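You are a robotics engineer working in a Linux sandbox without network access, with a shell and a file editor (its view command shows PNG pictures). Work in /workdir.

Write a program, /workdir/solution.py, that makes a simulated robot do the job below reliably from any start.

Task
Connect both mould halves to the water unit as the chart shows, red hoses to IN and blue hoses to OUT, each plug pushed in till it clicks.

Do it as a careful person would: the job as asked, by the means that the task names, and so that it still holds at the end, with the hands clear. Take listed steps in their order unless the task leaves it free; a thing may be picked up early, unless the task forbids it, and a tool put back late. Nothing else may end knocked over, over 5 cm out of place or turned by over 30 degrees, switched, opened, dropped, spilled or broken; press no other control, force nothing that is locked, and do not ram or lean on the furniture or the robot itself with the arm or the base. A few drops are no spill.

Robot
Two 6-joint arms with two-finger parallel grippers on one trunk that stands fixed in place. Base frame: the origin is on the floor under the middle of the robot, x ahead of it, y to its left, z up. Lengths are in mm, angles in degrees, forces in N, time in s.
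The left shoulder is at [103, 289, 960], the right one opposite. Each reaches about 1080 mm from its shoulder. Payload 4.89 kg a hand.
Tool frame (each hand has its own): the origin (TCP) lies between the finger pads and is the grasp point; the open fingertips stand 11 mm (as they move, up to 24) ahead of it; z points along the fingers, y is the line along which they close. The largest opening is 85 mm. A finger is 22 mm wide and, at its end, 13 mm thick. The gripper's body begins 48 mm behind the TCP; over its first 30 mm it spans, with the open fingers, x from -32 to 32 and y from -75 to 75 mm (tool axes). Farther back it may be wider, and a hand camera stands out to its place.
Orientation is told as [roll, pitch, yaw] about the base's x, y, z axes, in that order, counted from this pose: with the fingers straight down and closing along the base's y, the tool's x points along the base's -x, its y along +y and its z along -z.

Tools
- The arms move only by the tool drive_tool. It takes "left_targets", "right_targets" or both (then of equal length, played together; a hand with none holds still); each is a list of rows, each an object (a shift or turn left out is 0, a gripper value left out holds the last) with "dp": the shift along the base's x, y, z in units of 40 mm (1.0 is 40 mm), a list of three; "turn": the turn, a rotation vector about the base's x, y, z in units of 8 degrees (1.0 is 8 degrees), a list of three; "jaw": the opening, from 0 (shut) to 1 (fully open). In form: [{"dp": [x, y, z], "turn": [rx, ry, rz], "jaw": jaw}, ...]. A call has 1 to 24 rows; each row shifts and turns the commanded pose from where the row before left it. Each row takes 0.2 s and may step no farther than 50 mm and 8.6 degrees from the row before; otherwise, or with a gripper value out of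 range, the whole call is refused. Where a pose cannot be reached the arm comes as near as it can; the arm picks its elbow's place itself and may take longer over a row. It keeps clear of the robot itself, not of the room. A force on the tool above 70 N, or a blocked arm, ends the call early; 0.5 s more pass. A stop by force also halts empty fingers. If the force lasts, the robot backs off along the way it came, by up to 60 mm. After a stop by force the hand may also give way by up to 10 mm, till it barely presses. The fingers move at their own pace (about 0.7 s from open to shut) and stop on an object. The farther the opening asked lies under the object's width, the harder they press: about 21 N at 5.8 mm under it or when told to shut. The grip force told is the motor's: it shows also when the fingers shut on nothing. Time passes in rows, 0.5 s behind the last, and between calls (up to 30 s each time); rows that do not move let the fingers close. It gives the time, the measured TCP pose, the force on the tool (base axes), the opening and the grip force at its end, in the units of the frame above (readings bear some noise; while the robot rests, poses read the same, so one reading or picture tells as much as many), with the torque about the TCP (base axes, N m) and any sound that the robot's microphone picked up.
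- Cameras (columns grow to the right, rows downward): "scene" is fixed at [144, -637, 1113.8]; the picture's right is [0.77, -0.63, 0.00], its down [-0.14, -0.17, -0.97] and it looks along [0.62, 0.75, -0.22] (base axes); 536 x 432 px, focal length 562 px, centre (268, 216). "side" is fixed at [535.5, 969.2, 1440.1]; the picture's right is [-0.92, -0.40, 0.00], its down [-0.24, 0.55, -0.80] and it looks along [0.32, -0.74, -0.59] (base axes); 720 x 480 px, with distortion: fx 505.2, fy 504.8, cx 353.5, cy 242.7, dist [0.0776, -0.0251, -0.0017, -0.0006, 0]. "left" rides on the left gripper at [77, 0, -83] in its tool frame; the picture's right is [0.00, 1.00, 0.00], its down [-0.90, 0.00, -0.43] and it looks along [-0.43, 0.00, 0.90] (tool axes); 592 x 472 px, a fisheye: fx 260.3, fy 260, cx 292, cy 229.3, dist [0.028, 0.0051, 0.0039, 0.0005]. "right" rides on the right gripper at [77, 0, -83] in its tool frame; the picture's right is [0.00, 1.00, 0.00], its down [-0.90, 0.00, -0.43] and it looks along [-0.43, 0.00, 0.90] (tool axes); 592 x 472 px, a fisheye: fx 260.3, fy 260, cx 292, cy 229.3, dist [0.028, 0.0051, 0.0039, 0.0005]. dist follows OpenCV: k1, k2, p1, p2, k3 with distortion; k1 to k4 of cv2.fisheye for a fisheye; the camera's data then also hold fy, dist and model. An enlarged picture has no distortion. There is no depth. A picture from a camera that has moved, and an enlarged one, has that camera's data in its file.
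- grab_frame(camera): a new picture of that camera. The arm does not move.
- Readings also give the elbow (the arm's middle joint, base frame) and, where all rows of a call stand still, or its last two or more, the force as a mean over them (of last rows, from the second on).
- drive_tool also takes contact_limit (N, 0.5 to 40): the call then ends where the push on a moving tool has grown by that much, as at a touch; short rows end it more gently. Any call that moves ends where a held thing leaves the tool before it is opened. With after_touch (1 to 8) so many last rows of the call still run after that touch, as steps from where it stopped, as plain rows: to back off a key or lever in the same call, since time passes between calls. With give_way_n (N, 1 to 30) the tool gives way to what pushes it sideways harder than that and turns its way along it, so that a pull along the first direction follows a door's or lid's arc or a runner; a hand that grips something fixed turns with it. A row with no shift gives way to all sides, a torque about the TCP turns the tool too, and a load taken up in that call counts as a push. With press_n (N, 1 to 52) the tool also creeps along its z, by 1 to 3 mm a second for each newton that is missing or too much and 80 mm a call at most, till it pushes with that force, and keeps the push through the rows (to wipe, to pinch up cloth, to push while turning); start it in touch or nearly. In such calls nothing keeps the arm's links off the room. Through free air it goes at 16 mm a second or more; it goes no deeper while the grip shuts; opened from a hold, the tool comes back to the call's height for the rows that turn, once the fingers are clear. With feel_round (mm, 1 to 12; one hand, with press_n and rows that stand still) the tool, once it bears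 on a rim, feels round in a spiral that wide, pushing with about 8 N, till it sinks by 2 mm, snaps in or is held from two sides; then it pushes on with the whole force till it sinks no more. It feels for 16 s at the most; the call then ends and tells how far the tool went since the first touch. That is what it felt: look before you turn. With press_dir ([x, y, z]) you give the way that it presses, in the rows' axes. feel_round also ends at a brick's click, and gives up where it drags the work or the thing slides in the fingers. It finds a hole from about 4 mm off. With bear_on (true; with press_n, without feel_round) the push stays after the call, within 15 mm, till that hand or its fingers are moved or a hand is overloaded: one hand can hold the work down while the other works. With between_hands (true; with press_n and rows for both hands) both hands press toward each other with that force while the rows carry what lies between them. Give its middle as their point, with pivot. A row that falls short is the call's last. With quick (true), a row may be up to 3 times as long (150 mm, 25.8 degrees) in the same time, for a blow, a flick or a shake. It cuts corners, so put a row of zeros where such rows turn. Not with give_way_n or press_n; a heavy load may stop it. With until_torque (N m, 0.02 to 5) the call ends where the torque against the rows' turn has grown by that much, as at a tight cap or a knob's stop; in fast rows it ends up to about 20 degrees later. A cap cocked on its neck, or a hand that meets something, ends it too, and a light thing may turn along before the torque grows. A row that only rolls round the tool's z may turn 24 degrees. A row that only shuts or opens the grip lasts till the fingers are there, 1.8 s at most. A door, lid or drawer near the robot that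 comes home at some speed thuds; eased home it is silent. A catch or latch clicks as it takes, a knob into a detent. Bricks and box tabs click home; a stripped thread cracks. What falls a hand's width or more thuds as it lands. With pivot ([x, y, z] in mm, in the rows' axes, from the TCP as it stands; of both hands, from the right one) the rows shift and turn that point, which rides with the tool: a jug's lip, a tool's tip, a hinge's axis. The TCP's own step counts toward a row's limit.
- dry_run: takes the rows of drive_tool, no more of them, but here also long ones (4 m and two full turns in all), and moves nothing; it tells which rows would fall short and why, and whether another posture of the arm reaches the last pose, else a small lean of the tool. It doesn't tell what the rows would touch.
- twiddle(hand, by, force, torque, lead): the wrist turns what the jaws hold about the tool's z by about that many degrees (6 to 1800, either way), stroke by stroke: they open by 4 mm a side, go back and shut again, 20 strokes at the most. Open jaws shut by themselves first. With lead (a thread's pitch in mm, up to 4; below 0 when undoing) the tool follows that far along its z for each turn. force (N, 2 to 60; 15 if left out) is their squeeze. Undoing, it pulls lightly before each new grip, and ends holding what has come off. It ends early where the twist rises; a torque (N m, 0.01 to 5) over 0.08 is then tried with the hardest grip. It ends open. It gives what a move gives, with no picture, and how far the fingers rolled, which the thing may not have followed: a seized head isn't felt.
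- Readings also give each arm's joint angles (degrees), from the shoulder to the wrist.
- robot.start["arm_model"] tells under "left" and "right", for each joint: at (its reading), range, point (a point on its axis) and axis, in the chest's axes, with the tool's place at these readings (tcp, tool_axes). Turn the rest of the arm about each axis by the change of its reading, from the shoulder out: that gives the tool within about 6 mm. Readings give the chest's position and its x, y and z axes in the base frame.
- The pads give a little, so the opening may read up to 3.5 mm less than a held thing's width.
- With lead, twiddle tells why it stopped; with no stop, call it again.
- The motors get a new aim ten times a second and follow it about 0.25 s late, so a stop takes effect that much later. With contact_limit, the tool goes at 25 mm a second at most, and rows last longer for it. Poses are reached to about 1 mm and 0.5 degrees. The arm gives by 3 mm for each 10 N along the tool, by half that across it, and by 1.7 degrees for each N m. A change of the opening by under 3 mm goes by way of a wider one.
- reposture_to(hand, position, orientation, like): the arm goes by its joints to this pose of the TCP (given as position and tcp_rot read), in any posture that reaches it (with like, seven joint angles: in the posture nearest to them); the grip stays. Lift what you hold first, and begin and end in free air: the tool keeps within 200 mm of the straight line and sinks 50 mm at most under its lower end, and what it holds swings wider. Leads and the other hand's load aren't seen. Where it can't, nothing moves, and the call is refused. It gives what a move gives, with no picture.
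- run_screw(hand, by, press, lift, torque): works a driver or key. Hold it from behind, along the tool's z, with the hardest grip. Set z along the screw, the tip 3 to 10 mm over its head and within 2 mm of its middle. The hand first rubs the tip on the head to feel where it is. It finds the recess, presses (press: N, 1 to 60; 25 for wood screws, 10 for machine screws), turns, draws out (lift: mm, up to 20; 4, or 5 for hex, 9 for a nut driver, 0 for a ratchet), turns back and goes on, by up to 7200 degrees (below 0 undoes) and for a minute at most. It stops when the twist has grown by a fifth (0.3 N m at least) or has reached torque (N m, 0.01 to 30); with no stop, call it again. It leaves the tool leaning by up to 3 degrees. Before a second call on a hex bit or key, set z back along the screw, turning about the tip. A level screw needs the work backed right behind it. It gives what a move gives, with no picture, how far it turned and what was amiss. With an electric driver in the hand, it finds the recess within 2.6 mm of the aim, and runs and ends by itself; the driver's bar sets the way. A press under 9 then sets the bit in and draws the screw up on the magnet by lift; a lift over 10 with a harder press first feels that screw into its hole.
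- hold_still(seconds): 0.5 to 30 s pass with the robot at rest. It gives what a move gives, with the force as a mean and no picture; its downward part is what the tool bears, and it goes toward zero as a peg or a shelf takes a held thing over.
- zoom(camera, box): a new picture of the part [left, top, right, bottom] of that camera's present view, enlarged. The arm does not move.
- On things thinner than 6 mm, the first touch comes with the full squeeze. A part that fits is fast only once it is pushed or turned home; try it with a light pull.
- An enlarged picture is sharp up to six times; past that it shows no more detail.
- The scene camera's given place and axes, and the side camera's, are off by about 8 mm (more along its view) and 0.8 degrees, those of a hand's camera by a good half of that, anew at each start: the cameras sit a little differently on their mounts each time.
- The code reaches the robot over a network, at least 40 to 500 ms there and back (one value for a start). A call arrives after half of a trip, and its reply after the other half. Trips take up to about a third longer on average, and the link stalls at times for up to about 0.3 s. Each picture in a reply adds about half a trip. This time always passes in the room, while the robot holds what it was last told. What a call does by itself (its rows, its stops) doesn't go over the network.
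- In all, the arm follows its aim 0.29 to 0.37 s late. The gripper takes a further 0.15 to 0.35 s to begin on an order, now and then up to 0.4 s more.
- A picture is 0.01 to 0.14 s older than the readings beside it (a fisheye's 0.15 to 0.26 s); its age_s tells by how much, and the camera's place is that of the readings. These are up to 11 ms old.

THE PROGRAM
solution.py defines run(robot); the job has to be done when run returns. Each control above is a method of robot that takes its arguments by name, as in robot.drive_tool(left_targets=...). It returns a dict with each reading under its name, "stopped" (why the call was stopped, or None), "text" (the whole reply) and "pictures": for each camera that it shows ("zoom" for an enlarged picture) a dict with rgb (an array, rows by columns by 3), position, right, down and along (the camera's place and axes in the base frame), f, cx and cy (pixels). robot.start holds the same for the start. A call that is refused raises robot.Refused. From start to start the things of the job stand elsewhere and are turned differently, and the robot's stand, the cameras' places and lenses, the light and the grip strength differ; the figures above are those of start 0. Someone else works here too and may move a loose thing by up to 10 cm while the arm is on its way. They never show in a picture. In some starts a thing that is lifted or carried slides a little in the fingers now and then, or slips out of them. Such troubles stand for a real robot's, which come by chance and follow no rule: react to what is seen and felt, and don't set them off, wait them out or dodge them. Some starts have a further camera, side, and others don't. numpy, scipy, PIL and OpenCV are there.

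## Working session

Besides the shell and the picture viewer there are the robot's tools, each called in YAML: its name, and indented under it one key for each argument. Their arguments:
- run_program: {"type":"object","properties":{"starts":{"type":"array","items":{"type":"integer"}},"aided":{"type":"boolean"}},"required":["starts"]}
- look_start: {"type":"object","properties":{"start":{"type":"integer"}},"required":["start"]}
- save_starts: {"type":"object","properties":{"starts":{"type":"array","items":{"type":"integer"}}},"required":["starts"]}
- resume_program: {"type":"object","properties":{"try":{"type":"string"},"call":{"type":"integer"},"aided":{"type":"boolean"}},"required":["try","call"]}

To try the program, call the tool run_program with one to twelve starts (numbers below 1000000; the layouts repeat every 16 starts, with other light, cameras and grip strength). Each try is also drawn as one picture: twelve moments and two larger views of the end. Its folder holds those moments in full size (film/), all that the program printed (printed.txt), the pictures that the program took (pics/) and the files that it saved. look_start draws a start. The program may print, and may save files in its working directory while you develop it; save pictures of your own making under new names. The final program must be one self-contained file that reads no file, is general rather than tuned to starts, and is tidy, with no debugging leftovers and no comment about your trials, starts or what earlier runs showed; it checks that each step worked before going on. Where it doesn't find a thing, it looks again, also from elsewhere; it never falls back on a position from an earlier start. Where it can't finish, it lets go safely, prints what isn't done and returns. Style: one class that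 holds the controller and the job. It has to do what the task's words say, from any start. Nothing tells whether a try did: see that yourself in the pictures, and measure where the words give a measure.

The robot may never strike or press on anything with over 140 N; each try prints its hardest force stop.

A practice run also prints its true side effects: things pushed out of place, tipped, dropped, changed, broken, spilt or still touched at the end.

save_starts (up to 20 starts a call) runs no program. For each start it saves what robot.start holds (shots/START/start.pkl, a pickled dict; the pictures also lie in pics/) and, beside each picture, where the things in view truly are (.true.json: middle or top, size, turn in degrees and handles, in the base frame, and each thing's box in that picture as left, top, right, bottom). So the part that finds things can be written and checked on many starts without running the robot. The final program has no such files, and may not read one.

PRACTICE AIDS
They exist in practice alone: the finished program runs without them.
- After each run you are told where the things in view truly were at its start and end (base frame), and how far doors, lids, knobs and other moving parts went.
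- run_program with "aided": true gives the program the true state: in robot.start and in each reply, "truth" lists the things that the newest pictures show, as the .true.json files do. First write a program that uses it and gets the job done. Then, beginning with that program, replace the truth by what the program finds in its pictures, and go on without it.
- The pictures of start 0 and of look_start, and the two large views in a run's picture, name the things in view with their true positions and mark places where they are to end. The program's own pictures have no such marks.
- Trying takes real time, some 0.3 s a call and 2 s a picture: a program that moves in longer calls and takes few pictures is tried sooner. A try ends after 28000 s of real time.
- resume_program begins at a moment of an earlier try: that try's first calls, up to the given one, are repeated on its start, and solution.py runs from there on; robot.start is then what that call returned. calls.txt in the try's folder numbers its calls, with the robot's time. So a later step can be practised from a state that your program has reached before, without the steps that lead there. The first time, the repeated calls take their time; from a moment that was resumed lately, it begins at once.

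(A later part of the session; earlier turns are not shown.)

View /workdir/pics/t.png

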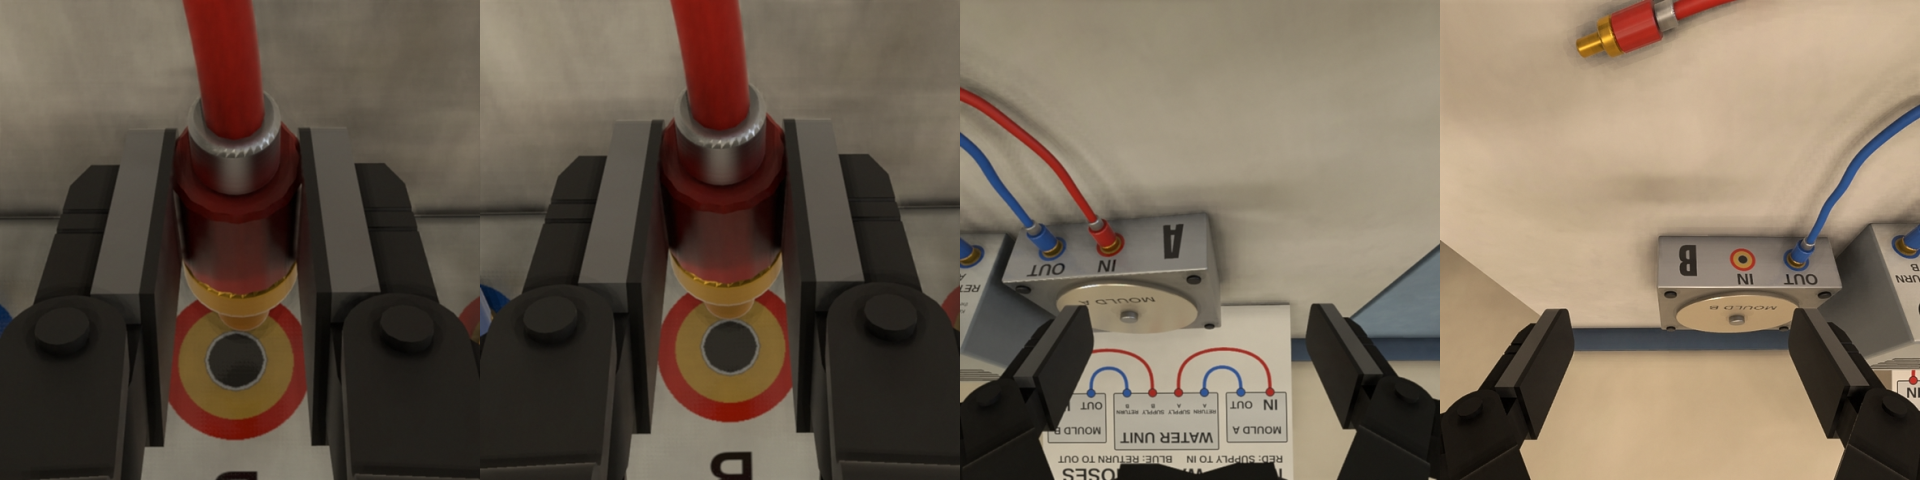

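```bash
cd /workdir; ls; sed -n 1,420p dev/main.py
```

```text
dev
pics
runs
shots
solution.py
start0
"""Connects both mould halves to the water unit with four quick-coupling hoses.

Poses are 4 x 4 matrices in the base frame (mm, degrees). The x axis of a plug's
or a socket's frame points the way the plug goes in.
"""

from types import SimpleNamespace as Record

import cv2
import numpy as np
from scipy.ndimage import gaussian_filter1d
from scipy.optimize import least_squares
from scipy.spatial import cKDTree
from scipy.spatial.transform import Rotation


def frame(position=(0, 0, 0), yaw=0, pitch=0, roll=0):
    pose = np.eye(4)
    pose[:3, :3] = Rotation.from_euler('ZYX', [yaw, pitch, roll], degrees=True).as_matrix()
    pose[:3, 3] = position
    return pose


def place(pose, points):
    return np.asarray(points) @ pose[:3, :3].T + pose[:3, 3]


def local(pose, points):
    return (np.asarray(points) - pose[:3, 3]) @ pose[:3, :3]


def bearing(vectors):
    return np.degrees(np.arctan2(vectors[..., 1], vectors[..., 0]))


def yaw_of(pose):
    return bearing(pose[:3, 0])


def heading(yaw):
    yaw = np.radians(yaw)
    return np.stack([np.cos(yaw), np.sin(yaw), np.zeros_like(yaw)], -1)


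def unit(vectors):
    return vectors / np.maximum(np.linalg.norm(vectors, axis=-1, keepdims=True), 1e-9)


def ramp(value, low, high):
    return np.clip((value - low) / (high - low), 0, 1)


def grid(*axes):
    return np.stack(np.meshgrid(*axes, indexing='ij'), -1).reshape(-1, len(axes)).astype(float)


def block(*ranges):
    """Points that fill a block."""
    return grid(*(np.linspace(low, high, int((high - low) / 8) + 2) for low, high in ranges))


def hand_shape(opening):
    """Points of the gripper in the tool frame."""
    half = np.vstack([FINGER + (0, opening / 2, 0), HALF_BODY])
    return np.vstack([half, half * (1, -1, 1)])


UP = np.array([0., 0., 1.])
FINGERS_DOWN = np.diag([-1., 1., -1., 1.])
HANDS = {'left': 1, 'right': -1}
OUTWARD = {'A': 1, 'B': -1}

# The robot: hand camera and gripper in the tool frame.
CAMERA = np.array([76.6, 0., -83.5])
CAMERA_AXES = np.array([[0., 1., 0.], [-0.9028, 0., -0.4302], [-0.4302, 0., 0.9028]])
FINGER = np.vstack([block((-11, 11), (0, 6.5), (-14, 23.5)), block((-11, 11), (6.5, 13), (-14, 17.5)),
                    block((-13.5, 13.5), (6, 35), (-33, -15))])
HALF_BODY = np.vstack([block((-13.5, 13.5), (58, 76), (-96, -35)), block((-32, 32), (0, 42), (-150, -48)),
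                       block((-54, -30), (0, 14), (-123, -80)), block((63, 98), (0, 14), (-117, -81))])
WRIST = np.array([0., 0., -242.])
SHOULDER = np.array([60., 420.])
REACH = 895
STIFFNESS = 3

# The equipment, with its sockets from left to right as the chart joins them.
BOXES = {'mould A': Record(size=(170, 200, 68), sockets=[('A', 'IN', 5), ('A', 'OUT', -55)]),
         'water unit': Record(size=(170, 220, 130), sockets=[('A', 'RETURN', 81), ('A', 'SUPPLY', 27),
                                                            ('B', 'SUPPLY', -27), ('B', 'RETURN', -81)]),
         'mould B': Record(size=(170, 200, 68), sockets=[('B', 'OUT', 55), ('B', 'IN', -5)])}
COLOUR = {'RETURN': 'blue', 'SUPPLY': 'red', 'OUT': 'blue', 'IN': 'red'}
SOCKET_HEIGHT = 32
PLUG_RADIUS = 9
TIP = 28
SEATED = 12
STEP = 8
HEIGHTS = np.arange(6, 40, 3)
SLEEVE = grid((-27, -21, -15), (-4, 4), (5,))
PLUG_LINE = grid(STEP * np.arange(-3, 4), (0,), (0,))

# Ways to hold: the leans (turn, pitch, roll) that the hand may take, and the opening that it shuts to.
TURNS = (0, 9, -9, 18, -18, 27, -27, 35, -35)
TO_CONNECT = Record(radius=PLUG_RADIUS, middle=-6, leans=grid(TURNS, (-25,), (0,)), shut=0)
BY_THE_PLUG = Record(radius=PLUG_RADIUS, middle=-6, leans=grid(TURNS, (-25, 0), (0, 12, -12)), shut=0)
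BY_THE_HOSE = Record(radius=3.6, middle=0, leans=grid(TURNS[:3], (0,), (0,)), shut=5)
GRIP = frame((-14, 0, 17.6), pitch=-25) @ FINGERS_DOWN
AT_SLEEVE = (-SEATED - 4, 0, -3)
AT_FERRULE = (-SEATED - 35, 0, -5)
RELEASE = 28
STANDOFF = 22
CARRY_HEIGHT = 62
SAFE_HEIGHT = 185

TINT = {'red': np.array([1., -1., 0.]), 'blue': np.array([-1., 0., 1.]),
        'brass': np.array([0., 1., -1.]), 'dark': np.full(3, -1 / 3)}


class Setback(Exception):
    """A step did not work out."""


class HoseFitter:
    def __init__(self, robot):
        self.robot = robot
        self.now = robot.start
        self.camera = dict.fromkeys(HANDS, CAMERA)
        self.sockets = [Record(name=f'{port} {side}', side=side, port=port, colour=COLOUR[port], box=name, y=y,
                               filled=False, latched=False, tries=0)
                        for name, box in BOXES.items() for side, port, y in box.sockets]
        self.boxes = {}
        self.boxes_in_doubt = False
        self.overview = []
        self.table = None
        self.table_edge = None
        self.used_holds = []
        self.failed_holds = []
        self.clicked = False

    # Pictures

    def make_view(self, hand, picture):
        """A white-balanced picture with its colour masks, its camera and the hand's pose."""
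        axes = np.array([picture['right'], picture['down'], picture['along']], float)
        tool = np.eye(4)
        tool[:3, :3] = axes.T @ CAMERA_AXES
        tool[:3, 3] = picture['position'] - tool[:3, :3] @ CAMERA
        rgb = picture['rgb'].astype(np.float32) + 4
        grey = rgb[::4, ::4].reshape(-1, 3)
        grey = grey[grey.min(1) >= min(0.55, np.median(grey.min(1) / grey.max(1))) * grey.max(1)]
        rgb /= np.median(grey[grey[:, 1] >= np.median(grey[:, 1])], 0)
        soft = np.log(cv2.GaussianBlur(rgb, (0, 0), 0.7))
        warm, cold = soft[..., 0] - soft[..., 1], soft[..., 2] - soft[..., 1]
        lit = ramp(soft.max(2), -2.0, -1.6)
        masks = {'red': lit * ramp(warm + 0.3 * cold, 0.25, 0.55), 'blue': lit * ramp(cold - warm, 0.35, 0.6),
                 'brass': lit * ramp(-cold, 0.15, 0.5) * ramp(warm, 0.8, 0.55)}
        return Record(rgb=rgb, masks=masks, axes=axes, tool=tool, eye=place(tool, self.camera[hand]),
                      focal=np.array([picture['f'], picture.get('fy', picture['f'])]),
                      centre=np.array([picture['cx'], picture['cy']]),
                      fisheye=[*picture['dist'][::-1], 1] if picture.get('model') == 'fisheye' else None,
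                      opening=self.now[hand + '_grip_width'])

    def wide_view(self, hand):
        return self.make_view(hand, self.robot.grab_frame(camera=hand)['pictures'][hand])

    def close_view(self, hand, points, margin=8):
        """An enlarged picture of the given points."""
        lens = self.make_view(hand, self.robot.start['pictures'][hand])
        pixels = self.project(lens, place(lens.tool, local(self.pose(hand), points)))
        size = np.array(lens.rgb.shape[1::-1])
        half = np.clip(np.ptp(pixels, axis=0).max() / 2 + margin, size[0] / 12, size[1] / 2 - 1)
        middle = np.clip((pixels.min(0) + pixels.max(0)) / 2, half, size - half)
        box = [int(value) for value in (*(middle - half), *(middle + half))]
        return self.make_view(hand, self.robot.zoom(camera=hand, box=box)['pictures']['zoom'])

    @staticmethod
    def project(view, points):
        seen = (points - view.eye) @ view.axes.T
        if view.fisheye is None:
            scale = 1 / np.maximum(seen[..., 2], 1e-3)
        else:
            radius = np.maximum(np.hypot(seen[..., 0], seen[..., 1]), 1e-9)
            angle = np.arctan2(radius, seen[..., 2])
            scale = angle * np.polyval(view.fisheye, angle ** 2) / radius
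        return view.centre + view.focal * seen[..., :2] * scale[..., None]

    @staticmethod
    def rays(view, pixels):
        flat = (pixels - view.centre) / view.focal
        depth = np.ones(flat.shape[:-1])
        if view.fisheye is not None:
            radius = angle = np.maximum(np.linalg.norm(flat, axis=-1), 1e-9)
            for _ in range(6):
                angle = radius / np.polyval(view.fisheye, angle ** 2)
            depth = radius / np.tan(angle)
        return unit(np.concatenate([flat, depth[..., None]], -1)) @ view.axes

    def on_level(self, view, pixels, height):
        """Where the pixels' rays meet a level plane that high above the table."""
        rays = self.rays(view, pixels)
        return view.eye + rays * (self.table + height - view.eye[2]) / np.minimum(rays[..., 2:], -1e-3)

    @staticmethod
    def sample(image, pixels):
        flat = pixels.reshape(-1, 2).astype(np.float32)
        padded = np.pad(flat, ((0, 1024 - len(flat) % 1024), (0, 0))).reshape(-1, 1024, 2)
        values = cv2.remap(image, padded, None, cv2.INTER_LINEAR)
        return values.reshape(-1, *image.shape[2:])[:len(flat)].reshape(pixels.shape[:-1] + image.shape[2:])

    def shows(self, view, colour, points):
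        return self.sample(view.masks[colour], self.project(view, points))

    def in_sight(self, view, points):
        """Which points lie in the picture and not behind a finger."""
        pixels = self.project(view, points)
        free = np.all((pixels > 3) & (pixels < np.array(view.rgb.shape[1::-1]) - 4), 1)
        eye, points = local(view.tool, view.eye), local(view.tool, points)
        for x in (-11, 0, 11):
            cut = eye + (points - eye) * (x - eye[0]) / np.minimum(points[:, :1] - eye[0], -1e-6)
            free &= (points[:, 0] > x - 0.5) | (abs(cut[:, 1]) < view.opening / 2 - 0.4) | (cut[:, 2] > 24)
        return free

    # Fitting outlines

    def fit(self, view, guess, outline, sigma, reaches, starts=((),)):
        """Moves a frame until its outline lies on the picture's edges.

        outline(eye) lists lines as (points, a point inside, the tint that drops on the way out).
        sigma tells how well x, y, z, yaw and pitch of the guess are known; those left out stay fixed.
        Gives the best pose from the starts and the share of the outline that it explains.
        """
        sigma = np.array(sigma, float)

        def pose(change):
            return guess @ frame(change[:3], *change[3:])

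        def refine(change, reach):
            at = pose(change)
            lines = outline(local(at, view.eye))
            points = np.vstack([line for line, _, _ in lines])
            pixels, normals, offsets, weights, scale = self.find_edges(view, at, lines, reach)
            tolerance = max(0.15 * reach * scale, 0.5)

            def misses(change):
                moved = self.project(view, place(pose(change), points)) - pixels
                return weights * (np.sum(moved * normals, 1) - offsets) / tolerance

            def residuals(change):
                miss = misses(change)
                return np.append(0.5 * np.sign(miss) * np.sqrt(np.log1p(miss ** 2)), change / sigma)

            change = least_squares(residuals, change, x_scale=sigma, max_nfev=20).x
            seen = self.in_sight(view, place(at, points))
            found = (abs(misses(change)) * tolerance < weights * max(1, 0.4 * scale)) & (weights > 0.25)
            return change, found.sum() / max(seen.sum(), 0.4 * len(points))

        best, best_share = guess, -1
        for start in starts:
            change = np.pad(np.array(start, float), (0, len(sigma) - len(start)))
            for reach in reaches:
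                change, share = refine(change, reach)
            if share > best_share:
                best, best_share = pose(change), share
            if share > 0.85:
                break
        return best, best_share

    def find_edges(self, view, pose, lines, reach):
        """The strongest edge of the right tint within reach (mm) of each outline point."""
        pixels, normals, tints = [], [], []
        for line, inside, tint in lines:
            seen = self.project(view, place(pose, line))
            normal = unit(np.gradient(seen, axis=0))[:, ::-1] * [1, -1]
            outward = np.sum(normal * (seen - self.project(view, place(pose, inside))))
            pixels.append(seen)
            normals.append(normal * np.sign(outward))
            tints.append(np.tile(tint, (len(line), 1)))
        pixels, normals, tints = np.vstack(pixels), np.vstack(normals), np.vstack(tints)
        points = place(pose, np.vstack([line for line, _, _ in lines]))
        scale = view.focal[0] / max(np.mean((points - view.eye) @ view.axes[2]), 50)
        steps = np.arange(-reach * scale - 2, reach * scale + 2.1, 0.5)
        colours = self.sample(view.rgb, pixels[:, None] + steps[:, None] * normals[:, None])
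        drop = -2 * gaussian_filter1d(np.einsum('nsc,nc->ns', colours, tints), 2.4, order=1, mode='nearest')
        peak = np.clip(drop.argmax(1), 1, len(steps) - 2)
        before, top, after = (drop[np.arange(len(peak)), peak + i] for i in (-1, 0, 1))
        curve = np.minimum(2 * (before + after) - 4 * top, -1e-9)
        offsets = steps[peak] + 0.5 * np.clip((before - after) / curve, -1, 1)
        weights = ramp(top, 0.006, 0.03) * (top >= np.maximum(before, after)) * self.in_sight(view, points)
        return pixels, normals, offsets, weights, scale

    def calibrate(self, hand):
        """Finds where the camera sits on the hand from the outline of the open fingers."""
        view = self.close_view(hand, place(self.pose(hand), grid((-11, 11), (-48, 48), (-22, 12))))
        edge = np.vstack([np.linspace((-11, -22), (-11, 5), 14), [(-10.6, 8.5), (-9.7, 9.9), (-8.3, 10.8)],
                          np.linspace((-6, 11.2), (6, 11.2), 8), [(8.3, 10.8), (9.2, 10.3)]])
        lines = [(np.insert(edge, 1, y, axis=1), (0, y, -5), TINT['dark'])
                 for y in (-view.opening / 2, view.opening / 2)]
        view.opening = np.inf
        tool, share = self.fit(view, view.tool, lambda eye: lines, (8, 8, 8), (10, 6, 3, 1.5, 0.8),
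                               [(0, 0, z) for z in (0, -6, 6, -12, 12)])
        if share > 0.6:
            self.camera[hand] = local(tool, view.eye)
        return share > 0.6

    def fit_rings(self, view, guess, rings, sigma, reaches, starts=((),), arc=175):
        """Fits socket rings, each given by its colour and its place along the face, so far round from the top."""
        circle = heading(np.linspace(-arc, arc, 36))[:, ::-1]
        lines = [((0, y, 0) + radius * circle, (0, y, 0), tint) for colour, y in rings
                 for radius, tint in ((14, TINT[colour]), (10.5, TINT['brass']), (5.3, -TINT['brass']))]
        return self.fit(view, guess, lambda eye: lines, sigma, reaches, starts)

    def fit_plug(self, view, guess, colour, sigma, starts, nose):
        """Fits a plug that is seen from above and behind; its nose counts if asked for."""
        tint, brass = TINT[colour], TINT['brass']

        def outline(eye):
            toward = unit(eye * [0, 1, 1])
            aside = np.cross((1, 0, 0), toward)

            def line(x, radius, angles, inside, tint, count=9):
                x = np.linspace(*np.broadcast_to(x, 2), count)[:, None]
                angles = np.radians(np.linspace(*np.broadcast_to(angles, 2), count))[:, None]
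                return x * [1, 0, 0] + radius * (np.cos(angles) * toward + np.sin(angles) * aside), (inside, 0, 0), tint

            lines = [line(3, 8.9, (-65, 65), 0, -brass, 15), line(-18, 5.8, (-85, 85), -20, -tint, 15),
                     line(-28, 3.6, (-80, 80), -29, tint), line(11, 8.8, (-40, 40), 8, brass)]
            for side in (-1, 1):
                lines.append(line(-17.2, 8.85, (90 * side, 130 * side), -17, tint))
                if nose:
                    lines += [line((-15, 2), 8.9, 85 * side, -6, tint), line((22, 26), 4.5, 88 * side, 24, brass, 5)]
            return lines + [line(27.2, 4.4, (-55, 55), 24, brass)] * nose

        return self.fit(view, guess, outline, sigma, (5, 3, 1.5, 0.8), starts)

    def fit_hose(self, view, guess, colour):
        """Centres a frame on the hose that runs near it; gives it and how much of the hose's colour it covers."""
        shifts = grid(np.arange(-9, 9.1, 0.5), np.arange(-20, 21, 4))
        along, across, _ = grid(np.arange(-14, 15, 4), (-2.5, 0, 2.5), (0,)).T[..., None]
        cores = along * heading(shifts[:, 1:]) + (across + shifts[:, :1, None]) * (0, 1, 0)
        shares = self.shows(view, colour, place(guess, cores)).mean(1)
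        aside, turn = np.average(shifts, 0, (shares >= 0.97 * shares.max()) * 1.0)
        return guess @ frame((0, aside, 0), turn), shares.max()

    # Finding the sockets

    def find_rings(self, view):
        """Sockets in a picture: yellow discs with a red or blue rim, placed by their size."""
        count, labels, stats, _ = cv2.connectedComponentsWithStats((view.masks['brass'] > 0.3).astype(np.uint8))
        circle = heading(np.arange(0., 360, 15))[:, :2]
        rings = []
        for label in range(1, count):
            if stats[label, 4] < 30 or stats[label, 2:4].max() > 120:
                continue
            moments = cv2.moments(cv2.convexHull(cv2.findNonZero((labels == label).astype(np.uint8))))
            if moments['m00'] < 30:
                continue
            middle = np.array([moments['m10'], moments['m01']]) / moments['m00']
            spread = np.array([[moments['mu20'], moments['mu11']], [moments['mu11'], moments['mu02']]])
            values, vectors = np.linalg.eigh(spread / moments['m00'])
            rim = circle @ (vectors * (2 * np.sqrt(values) + 0.5)).T
            for colour in ('red', 'blue'):
                tints = [self.sample(view.rgb, middle + k * rim) @ TINT[colour] for k in (0.7, 1.8, 1.1, 1.2, 1.3)]
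                if np.mean(np.max(tints[2:], 0) - np.max(tints[:2], 0) > 0.04) < 0.75:
                    continue
                ray = self.rays(view, middle)
                width = np.ptp(self.rays(view, middle + rim) @ unit(np.cross(ray, UP)))
                guess = frame(view.eye + ray * 21 * ray[0] / np.hypot(*ray[:2]) / width)
                pose, share = self.fit_rings(view, guess, [(colour, 0)], (60, 60, 60, 30), (2, 1.5, 1))
                if share > 0.6:
                    rings.append(Record(colour=colour, centre=pose[:3, 3], view=view))
        return rings

    def fit_box(self, name, rings, views, height):
        """The frame of a box's face, at the height of its sockets, from the rough places of all eight rings."""
        sockets, rings = zip(*[(socket, ring) for socket, ring in zip(self.sockets, rings) if socket.box == name])
        centres = np.array([ring.centre for ring in rings])
        view = min(views, key=lambda view: np.linalg.norm(view.eye - centres.mean(0)))
        rays = unit(centres - np.array([ring.view.eye for ring in rings]))
        centres = centres + rays * (height - centres[:, 2:]) / rays[:, 2:]
        guess = frame(centres.mean(0), bearing(centres[0] - centres[-1]) - 90)
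        guess = guess @ frame((0, -np.mean([socket.y for socket in sockets]), 0))
        ray = local(guess, guess[:3, 3] + unit(rays.mean(0)))
        return self.fit_rings(view, guess, [(socket.colour, socket.y) for socket in sockets],
                              (20, 20, 20, 10), (4, 3, 2, 1), [k * ray for k in (0, 8, -8)])

    def face_views(self, x, y):
        """Pictures of the boxes' faces from both hands."""
        self.travel({hand: frame((x, y + 160 * side, 905), pitch=-35) @ FINGERS_DOWN
                     for hand, side in HANDS.items()}, jaw=85)
        return [self.close_view(hand, place(self.pose(hand), [(-45, -190, 190), (-45, 190, 190)]))
                for hand in HANDS if self.camera[hand] is not CAMERA or self.calibrate(hand)]

    def find_boxes(self):
        """Looks along the bench until all sockets are found, and places the boxes by them."""
        rings, views = [], []
        for x, y in ((710, 140), (720, 280), (720, 0), (680, 200), (740, 80), (660, 420), (660, -140)):
            for view in self.face_views(x, y):
                views.append(view)
                for ring in self.find_rings(view):
                    if all(abs(ring.centre[1] - known.centre[1]) > 25 for known in rings):
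                        rings.append(ring)
            rings.sort(key=lambda ring: -ring.centre[1])
            calibrated = all(camera is not CAMERA for camera in self.camera.values())
            if calibrated and [ring.colour for ring in rings] == [socket.colour for socket in self.sockets]:
                height = np.median([ring.centre[2] for ring in rings])
                fits = {name: self.fit_box(name, rings, views, height) for name in BOXES}
                if min(share for _, share in fits.values()) > 0.6:
                    self.boxes = {name: pose for name, (pose, _) in fits.items()}
                    self.table = np.mean([pose[2, 3] for pose in self.boxes.values()]) - SOCKET_HEIGHT
                    return
            if len(rings) >= len(self.sockets):
                rings, views = [], []
        raise Setback('the sockets were not found')

    def socket_scores(self, view, socket, faces):
        """How well a socket shows if its box stands at each of the faces (x, y, z, yaw): empty, and with a plug."""
        ahead, aside = heading(faces[:, 3:]), heading(faces[:, 3:] + 90)

        def share(colour, points):
            x, y, z = points.T[..., None]
            return self.shows(view, colour, faces[:, None, :3] + x * ahead + (y + socket.y) * aside + z * UP).mean(1)
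```

```bash
cd /workdir; sed -n 420,800p dev/main.py
```

```text
        arc = heading(np.linspace(-80, 80, 5))[:, ::-1]
        top = share(socket.colour, 12.3 * arc) * share('brass', 8.5 * arc)
        bottom = share(socket.colour, -12.3 * arc) * share('brass', -8 * arc) ** 2
        return np.sqrt(top * bottom), np.sqrt(top * share(socket.colour, SLEEVE))

    def follow_box(self, name, views):
        """Finds a box anew if it has moved, and notes the sockets that have lost their plugs."""
        face, sockets = self.boxes[name], [socket for socket in self.sockets if socket.box == name]
        view = min(views, key=lambda view: abs(view.eye[1] - face[1, 3]))

        def search(start, shifts, turns):
            tries = start + grid(shifts, shifts, (0,), turns)
            scores = [self.socket_scores(view, socket, tries) for socket in sockets]
            merits = np.mean([np.maximum(full, empty / 2) if socket.filled else empty
                              for socket, (empty, full) in zip(sockets, scores)], 0)
            return tries[merits.argmax()], merits.max()

        old = np.append(face[:3, 3], yaw_of(face))
        best, merit = search(old, np.arange(-5, 6), np.arange(-2, 3))
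        if merit < 0.65:
            rough, _ = search(old, np.arange(-108, 109, 3), np.arange(-32, 33, 4))
            moved, moved_merit = search(rough, np.arange(-3, 4), np.arange(-3, 4))
            if moved_merit > max(merit + 0.1, 0.4):
                best, rings = moved, [(socket.colour, socket.y) for socket in sockets]
                self.boxes[name], _ = self.fit_rings(view, frame(best[:3], best[3]), rings, (3, 3, 1, 3), (2, 1.5, 1),
                                                     arc=100)
        for socket in sockets:
            empty, full = self.socket_scores(view, socket, best[None])
            if empty > 0.6 * full + 0.1 and not self.holds_plug(socket):
                socket.filled = socket.latched = False

    def follow_boxes(self):
        x, y = self.boxes['water unit'][:2, 3]
        views = self.face_views(x - 160, y + 160) + self.face_views(x - 160, y - 160)
        for name in BOXES:
            self.follow_box(name, views)
        self.boxes_in_doubt = False

    def mouth(self, socket):
        return self.boxes[socket.box] @ frame((0, socket.y, 0))

    def clearance(self, points):
        """How far each of the points is from the boxes."""
        room = np.inf
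        for name, face in self.boxes.items():
            half = np.array(BOXES[name].size) / 2
            out = abs(local(face, points) - (half[0], 0, half[2] - SOCKET_HEIGHT)) - half
            room = np.minimum(room, np.linalg.norm(np.maximum(out, 0), axis=-1) + np.minimum(out.max(-1), 0))
        return room

    # Finding the hoses

    def plug_scores(self, view, colour, centres, yaws):
        """How well plugs at these places match: a coloured sleeve between a brass nose and a steel ferrule."""
        ahead = heading(yaws)[:, None]
        toward = (view.eye - centres)[:, None]
        toward = unit(toward - ahead * np.sum(toward * ahead, -1, keepdims=True))
        aside = np.cross(toward, ahead)

        def share(colour, points):
            x, y, z = np.array(points, float).T[..., None]
            return self.shows(view, colour, centres[:, None] + x * ahead + y * aside + z * toward).mean(1)

        sleeve = share(colour, grid((-17, -13, -8, -3, 1), (-6, 0, 6), (7,)))
        nose = share('brass', [(8, -5, 7), (8, 0, 8), (8, 5, 7), (18, 0, 3), (22, 0, 3), (26, 0, 3)])
        hose = share(colour, [(-33, 0, 3), (-38, 0, 3)])
        ferrule = share(colour, [(-23, 0, 6), (-25, 0, 6)])
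        flanks = share(colour, grid((-14, 0), (-13, 13), (0,))) + share('brass', grid((22, 27), (-9, 9), (0,)))
        return sleeve ** 2 * np.sqrt(nose) * (0.8 + 0.2 * hose) * (1 - 0.3 * ferrule) * (1 - 0.3 * flanks)

    def find_plugs(self, view):
        """The plugs that lie free in front of the boxes or beside them."""
        plugs = []
        filled = [self.project(view, place(self.mouth(socket), (-SEATED, 0, 0)))
                  for socket in self.sockets if socket.filled]
        for colour in ('red', 'blue'):
            collars = (view.masks['brass'] > 0.3) & (cv2.dilate(view.masks[colour], np.ones((7, 7))) > 0.7)
            _, _, stats, middles = cv2.connectedComponentsWithStats(collars.astype(np.uint8))
            for collar in self.on_level(view, middles[1:][stats[1:, 4] >= 3], PLUG_RADIUS):
                if np.linalg.norm(collar - view.eye) > 650 or self.clearance(collar) < 0:
                    continue
                best = np.append(collar, 0)
                for step, turns in ((3, np.arange(-180, 180, 12)), (1, np.arange(-12, 13, 2))):
                    tries = best + grid(step * np.arange(-4, 5), step * np.arange(-4, 5), (0,), turns)
                    centres = tries[:, :3] - 9 * heading(tries[:, 3])
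                    scores = self.plug_scores(view, colour, centres, tries[:, 3])
                    best, centre = tries[scores.argmax()], centres[scores.argmax()]
                pixel = self.project(view, centre)
                if scores.max() > 0.4 and all(np.linalg.norm(pixel - other) > 7 for other in filled):
                    plugs.append(Record(colour=colour, pose=frame(centre, best[3]), view=view, score=scores.max(),
                                        side=None))
        return plugs

    def trace(self, plug, ends):
        """Follows a plug's hose. Gives the best way to each end (cost and path), and the path as far as it shows."""
        view, turns = plug.view, np.arange(-24., 25, 6)
        hidden = 0.5 * np.maximum(view.masks['red'], view.masks['blue'])
        likeness = np.maximum(ramp(view.masks[plug.colour], 0.1, 0.7), hidden)
        goals = [self.on_level(view, self.project(view, place(end.pose, [(-TIP - 4, 0, 0), (0, 0, 0)])), 5)
                 for end in ends]
        paths = self.on_level(view, self.project(view, place(plug.pose, [[(-TIP - 2, 0, 0)]])), 5)
        yaws, costs = np.array([yaw_of(plug.pose) + 180]), np.zeros(1)
        ways, open_ways = [(np.inf, None)] * len(ends), []
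        for length in range(STEP, 500, STEP):
            parents = np.repeat(np.arange(len(yaws)), len(turns))
            bends = np.tile(turns, len(yaws))
            yaws = yaws[parents] + bends
            points = paths[parents, -1] + STEP * heading(yaws)
            costs = costs[parents] + 1 - self.sample(likeness, self.project(view, points)) + (bends / 24) ** 2
            order = np.argsort(costs)
            cells = np.round(np.column_stack([points[:, :2] / 3, yaws / 9]))[order]
            keep = order[np.sort(np.unique(cells, axis=0, return_index=True)[1])[:500]]
            paths = np.concatenate([paths[parents[keep]], points[keep, None]], 1)
            yaws, costs = yaws[keep], costs[keep]
            open_ways.append((25 * costs[0] - min(length, 380), paths[0]))
            for i, (rear, centre) in enumerate(goals):
                near = np.linalg.norm(paths[:, -1] - rear, axis=1) < 12
                near &= heading(yaws) @ unit(centre - rear) > 0.75
                if length > 260 and near.any() and costs[near][0] < ways[i][0]:
                    ways[i] = (costs[near][0], paths[near][0])
        return ways, min(open_ways, key=lambda way: way[0])[1]

    def pair_up(self, ends):
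        """Joins plugs of one colour into hoses; where only one plug shows, the other is put at the hose's end."""

        def across(seated, free):
            return 6 * ramp(OUTWARD.get(seated.side, 0) * (seated.pose[1, 3] - free.pose[1, 3]), 0, 200)

        traces = [self.trace(end, ends) for end in ends]
        ways = sorted((cost + across(ends[i], ends[j]) + across(ends[j], ends[i]), i, j, path)
                      for i, (ways, _) in enumerate(traces)
                      for j, (cost, path) in enumerate(ways) if i != j and cost < 12)
        single, joined = set(range(len(ends))), []
        for _, i, j, path in ways:
            if {i, j} <= single:
                single -= {i, j}
                joined.append((ends[i], path, ends[j]))
        for i in single:
            path = traces[i][1]
            if len(path) * STEP > 120:
                pose = frame(path[-1], bearing(path[-1] - path[-4])) @ frame((TIP, 0, 0))
                joined.append((ends[i], path, Record(pose=pose, view=ends[i].view, score=0, side=None)))
        return [Record(plugs=[first, last], colour=first.colour, view=first.view,
                       line=np.vstack([place(first.pose, PLUG_LINE[::-1]), path, place(last.pose, PLUG_LINE)]))
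                for first, path, last in joined]

    def find_hoses(self, views):
        """The hoses with a free plug. Each starts with the plug that is next, and names the socket for it."""
        seen = [plug for view in views for plug in self.find_plugs(view)]
        seen.sort(key=lambda plug: np.linalg.norm(plug.pose[:3, 3] - plug.view.eye) / 500 - plug.score)
        hoses = []
        for colour in ('red', 'blue'):
            filled = [socket for socket in self.sockets if socket.colour == colour and socket.filled]
            sides = [socket.side for socket in filled]
            ends = []
            for plug in seen:
                apart = [np.linalg.norm(plug.pose[:3, 3] - other.pose[:3, 3]) for other in ends]
                if plug.colour == colour and min(apart, default=np.inf) > 17 and len(ends) + len(filled) < 4:
                    ends.append(plug)
            ends += [Record(colour=colour, pose=self.mouth(socket) @ frame((-SEATED, 0, 0)), score=0, side=socket.side,
                            view=views['AB'.index(socket.side)]) for socket in filled if sides.count(socket.side) == 1]
            found = sorted(self.pair_up(ends), key=lambda hose: -hose.line[:, 1].mean())
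            loose = [hose for hose in found if not any(plug.side for plug in hose.plugs)]
            for side, outward in OUTWARD.items():
                if side in sides:
                    options = [hose for hose in found if {plug.side for plug in hose.plugs} == {side, None}]
                else:
                    options = loose[::outward]
                    if len(loose) == 1 and not sides:
                        middle = loose[0].line[:, 1].mean() - self.boxes['water unit'][1, 3]
                        options = loose if outward * middle > 0 else []
                hoses += [self.assign(hose, side) for hose in options[:1]]
        return hoses

    def assign(self, hose, side):
        """Gives a hose its next socket, the water unit's first, and turns it to start with the plug for that."""
        first, last = hose.plugs
        if first.side or not last.side and OUTWARD[side] * (first.pose[1, 3] - last.pose[1, 3]) > 0:
            hose.plugs, hose.line = hose.plugs[::-1], hose.line[::-1]
        free = [socket for socket in self.sockets
                if socket.colour == hose.colour and socket.side == side and not socket.filled]
        hose.socket = max(free, key=lambda socket: socket.box == 'water unit')
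        hose.loose = len(free) == 2
        hose.plugs = hose.plugs[:len(free)]
        return hose

    def find_table_edge(self, views):
        """The x of the bench's front edge, where the colour changes all along it."""
        xs = self.boxes['water unit'][0, 3] - np.arange(130., 400, 2)
        change = 0
        for view in views:
            points = grid(xs, view.eye[1] + np.arange(-200, 201, 10), (self.table,))
            colours = np.log(self.sample(view.rgb, self.project(view, points)) + 0.05)
            colours[~self.in_sight(view, points)] = np.nan
            steps = np.nan_to_num(np.diff(colours.reshape(len(xs), -1, 3), axis=0))
            change += np.linalg.norm(np.median(steps, 1), axis=1)
        return xs[np.argmax(change > 0.5 * change.max())]

    def locate_pixels(self, view):
        """Places a view's coloured pixels: on the table, or higher where the views from above agree on that."""
        view.places = {}
        for colour, mask in view.masks.items():
            pixels = np.argwhere(mask > 0.6)[:, ::-1]
            points = np.array([self.on_level(view, pixels, height) for height in HEIGHTS])
            support = np.mean([self.sample(cv2.GaussianBlur(other.masks[colour], (0, 0), 1),
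                                           self.project(other, points))
                               for other in self.overview if other is not view], 0)
            best = np.argmax(support >= 0.9 * support.max(0) - 0.08, 0)
            view.places[colour] = points[0], points[best, np.arange(len(best))]

    def look_over(self):
        """Looks down on the bench, from other places too while a plug is missing."""
        centre = self.boxes['water unit'][:2, 3]
        looks = []
        for x, y, z, tilt in ((-95, 220, 260, 2), (-50, 300, 300, 0), (-150, 170, 300, 5)):
            self.travel({hand: frame((*(centre + (x, y * side)), self.table + z), pitch=-tilt) @ FINGERS_DOWN
                         for hand, side in HANDS.items()}, jaw=85)
            self.overview = [self.wide_view(hand) for hand in HANDS]
            self.table_edge = self.table_edge or self.find_table_edge(self.overview)
            if self.boxes_in_doubt or not all(self.holds_plug(socket) for socket in self.sockets if socket.filled):
                self.follow_boxes()
            for view in self.overview:
                self.locate_pixels(view)
            hoses = self.find_hoses(self.overview)
            seen = sum(plug.score > 0 for hose in hoses for plug in hose.plugs)
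            looks.append((seen + len(hoses), hoses))
            if seen == sum(not socket.filled for socket in self.sockets):
                break
        return max(looks, key=lambda look: look[0])[1]

    def lies_under(self, hose, other):
        """Whether the other hose crosses this one on top. Seen from above, the lower one has a dark gap there."""
        gaps = np.linalg.norm((hose.line[4:-4, None] - other.line[4:-4])[..., :2], axis=-1)
        if gaps.min() > STEP:
            return False
        nodes = np.add(np.unravel_index(gaps.argmin(), gaps.shape), 4)
        above = frame(hose.line[nodes[0]] + (40, 0, SAFE_HEIGHT - 50)) @ FINGERS_DOWN
        hand = self.nearer_hand(above)
        self.approach(hand, above, 85)
        view = self.close_view(hand, hose.line[nodes[0]] + grid((-35, 35), (-35, 35), (0,)))
        lights = []
        for each, node in zip((hose, other), nodes):
            ends = each.line[np.clip(node, 11, len(each.line) - 12) + np.array([-3, 3])]
            ends = ends + grid(np.arange(-8, 9), np.arange(-8, 9))[..., None] * unit(np.cross(ends[1] - ends[0], UP))
            points = np.linspace(ends[:, 0], ends[:, 1], 40, axis=1)
            light = self.shows(view, each.colour, points) * self.sample(view.rgb, self.project(view, points)).max(-1)
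            lights.append(gaussian_filter1d(light, 1).min(1).max())
        return lights[0] < 0.9 * lights[1]

    def holds_plug(self, socket):
        sleeve = place(self.mouth(socket), SLEEVE)
        return any(self.shows(view, socket.colour, sleeve).mean() > 0.4 for view in self.overview)

    # Planning

    @staticmethod
    def stretch(hand, tool):
        return np.linalg.norm(place(tool, WRIST)[:2] - SHOULDER * (1, HANDS[hand]))

    def nearer_hand(self, *tools):
        return min(HANDS, key=lambda hand: max(self.stretch(hand, tool) for tool in tools))

    def hand_room(self, tool, opening):
        return self.clearance(place(tool, hand_shape(opening))).min()

    def clutter(self, view, colour, line, radius):
        """Points on all hoses and plugs but the one of that colour that lies along the line."""
        own = cKDTree(self.on_level(view, self.project(view, line), HEIGHTS[0]))
        places = [np.zeros((1, 3))]
        for name, (low, points) in view.places.items():
            if name in (colour, 'brass'):
                slant = -unit(low - view.eye)[:, 2].clip(max=-0.4)
                points = points[own.query(low)[0] > radius / slant + 3]
            places.append(points)
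        return np.vstack(places)

    def finger_room(self, clutter, spot, opening):
        """How far the clutter is from where the fingers come down and shut. What is raised counts as nearer."""
        places = abs((clutter - spot[:3, 3])[:, :2] @ spot[:2, :2]) - (12, opening / 2 + 12)
        return np.min(np.linalg.norm(places.clip(min=0), axis=1) - 3 * ramp(clutter[:, 2] - self.table, 10, 25))

    def plan_grasp(self, pose, colour, way, view, margin):
        """The grasp with most room. The fingers may come down askew, as they turn the plug when they shut."""
        clutter = self.clutter(view, colour, place(pose, grid(np.arange(-36, 35, 2), (0,), (0,))), way.radius)
        failed = margin and any(np.linalg.norm(pose[:3, 3] - spot) < 10 for spot in self.failed_holds[-6:])
        grasps = []
        for turn, pitch, roll in way.leans:
            spot = pose @ frame((way.middle, 0, 0), turn)
            leaning = spot @ frame(roll=roll) @ frame(pitch=pitch) @ FINGERS_DOWN
            for spare in (10, 5):
                opening = 2 * way.radius + spare + 0.3 * abs(turn)
                lowest = local(spot, place(leaning, hand_shape(opening)))[:, 2].min()
                tool = leaning @ frame((0, 0, (lowest + way.radius - 0.6) / -local(spot, place(leaning, UP))[2]))
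                room, free = self.hand_room(tool, opening), self.finger_room(clutter, spot, opening)
                merit = min(room, 10) + 3 * min(free, 4) + 0.4 * spare - 0.08 * abs(turn) - 0.2 * abs(roll)
                merit -= 0.2 * max(abs(yaw_of(spot)) - 80, 0)
                usable = (room > 2 * margin and free > 0.5 + margin and abs(yaw_of(spot)) < 125 - 5 * margin
                          and spot[0, 3] > self.table_edge - 15 and not failed
                          and min(self.stretch(hand, tool) for hand in HANDS) < REACH)
                grasps.append(Record(pose=pose, colour=colour, way=way, spot=spot, tool=tool, opening=opening,
                                     merit=merit, usable=usable))
        return max(grasps, key=lambda grasp: (grasp.usable, grasp.merit))

    def holds(self, hose):
        """The places where a hose can be gripped, each as its index on the line and a grasp."""
        grasps = [(index, self.plan_grasp(plug.pose, hose.colour, BY_THE_PLUG, plug.view, 1))
                  for index, plug in zip((4, len(hose.line) - 5), hose.plugs) if plug.score]
        for index in range(10, len(hose.line) - (10 if hose.loose else 22), 3):
            along = hose.line[index + 2] - hose.line[index - 2]
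            guess = frame(hose.line[index], bearing(along * np.sign(along[0])))
            pose, share = self.fit_hose(hose.view, guess, hose.colour)
            if share > 0.7:
                grasps.append((index, self.plan_grasp(pose, hose.colour, BY_THE_HOSE, hose.view, 1)))
        return [(index, grasp) for index, grasp in grasps if grasp.usable]

    @staticmethod
    def dragged(line, index, moves):
        """The hose's line after each move (x, y, turn) of one point: near parts go along, far parts trail behind."""
        holds = line[index] + moves[:, None] * (1, 1, 0)
        lengths = np.linalg.norm((line - line[index])[:, :2], axis=1)[:, None]
        carried = heading(bearing(line - line[index]) + moves[:, 2:])
        trailing = heading(bearing(line - holds))
        stiff = ramp(STEP * abs(np.arange(len(line)) - index), 450, 100)[:, None]
        return holds + lengths * (stiff * carried + (1 - stiff) * trailing)

    @staticmethod
    def moves(hose, index):
        """Moves (x, y, turn) for a point of a hose, the first of them none. A plugged-in hose can only swing."""
        if hose.loose:
            return np.vstack([(0, 0, 0), grid(np.arange(-100, 101, 20), np.arange(-100, 101, 20), (-20, 0, 20))])
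        arm = hose.line[index] - hose.line[(index + len(hose.line) - 8) // 2]
        return np.array([(*(place(frame(yaw=turn), arm) - arm)[:2], turn) for turn in (0, *range(-55, 56, 10))])

    def stays_on_table(self, lines, index, moves):
        """After which moves the plugs keep off the bench's edge, even if the hose straightens out from the hand."""
        arms = STEP * (np.array([0, lines.shape[1] - 1]) - index)
        tangent = bearing(lines[0, index + 2] - lines[0, index - 2])
        ends = lines[:, [0, -1], 0]
        straight = lines[:, index, :1] + arms * heading(tangent + moves[:, 2:])[..., 0]
        nearest = np.where(abs(arms) < 290, np.minimum(ends, straight), ends)
        return np.all(nearest > np.minimum(self.table_edge + 30, ends[0] - 1), 1)

    def inward(self, hose, lines):
        """How far these lines of a loose hose lie toward the other mould's side of the bench."""
        return OUTWARD[hose.socket.side] * (self.mouth(hose.socket)[1, 3] - lines[..., 1].mean(-1)) + 110

    def hindrance(self, hose, lines, clutter, other, end):
        """How hemmed in the plug at that end of the other hose is, for each of these lines of the hose."""
        nodes = np.arange(7) if end == 0 else -1 - np.arange(7)
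        if other is not hose:
            gaps = np.linalg.norm((lines[:, :, None] - other.line[nodes])[..., :2], axis=-1).min((1, 2))
            return (60 - gaps).clip(min=0) ** 2 / 40
        plugs = lines[:, nodes]
        lacks = [50 - clutter.query(plugs[..., :2])[0].min(1), 70 - self.clearance(plugs).min(1),
                 2 * (self.table_edge + 55 - plugs[..., 0].min(1)), abs(bearing(plugs[:, 0] - plugs[:, -1])) - 70]
        if hose.loose:
            lacks.append(0.5 * self.inward(hose, lines))
        else:
            # Bent back nearer to the boxes than this, it would spring forward again.
            lacks.append(2 * (plugs[:, 3, 0] - hose.line[-1, 0] + 135))
        return np.sum(np.clip(lacks, 0, None) ** 2, 0) / 40

    def shifts(self, hose, hoses):
        """The best ways to lay this hose elsewhere for the sake of the first hose's plug, each with its gain."""
        line = np.vstack([hose.line, (hose.line[1:] + hose.line[:-1]) / 2])
        clutter = cKDTree(self.clutter(hose.view, hose.colour, line, PLUG_RADIUS)[:, :2])
        for index, grasp in self.holds(hose):
            moves = self.moves(hose, index)
            lines = self.dragged(hose.line, index, moves)
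            wanted, *others = [self.hindrance(hose, lines, clutter, other, end)
                               for other in hoses for end in range(len(other.plugs))]
            part = lines if hose.loose else lines[:, :index + 1]
            harm = 0.2 * sum(others) + 2 * (10 - self.clearance(part).min(1)).clip(min=0)
            harm += 2 * (self.table_edge + 25 - part[..., 0].min(1)).clip(min=0)
            way = np.linspace(lines[0, index, :2], lines[:, index, :2], 6)[2:]
            harm += 0.5 * (30 - clutter.query(way)[0].min(0)).clip(min=0)
            if hose is hoses[0] and index > 4:
                # A hose that is pushed at a hemmed-in plug buckles or goes in deeper.
                harm += 0.4 * (moves[:, :2] @ unit(hose.line[3] - hose.line[index])[:2]).clip(min=0)
            gains = wanted[0] - wanted - (harm - harm[0]).clip(min=-5) - 0.05 * np.linalg.norm(moves, axis=1)
```

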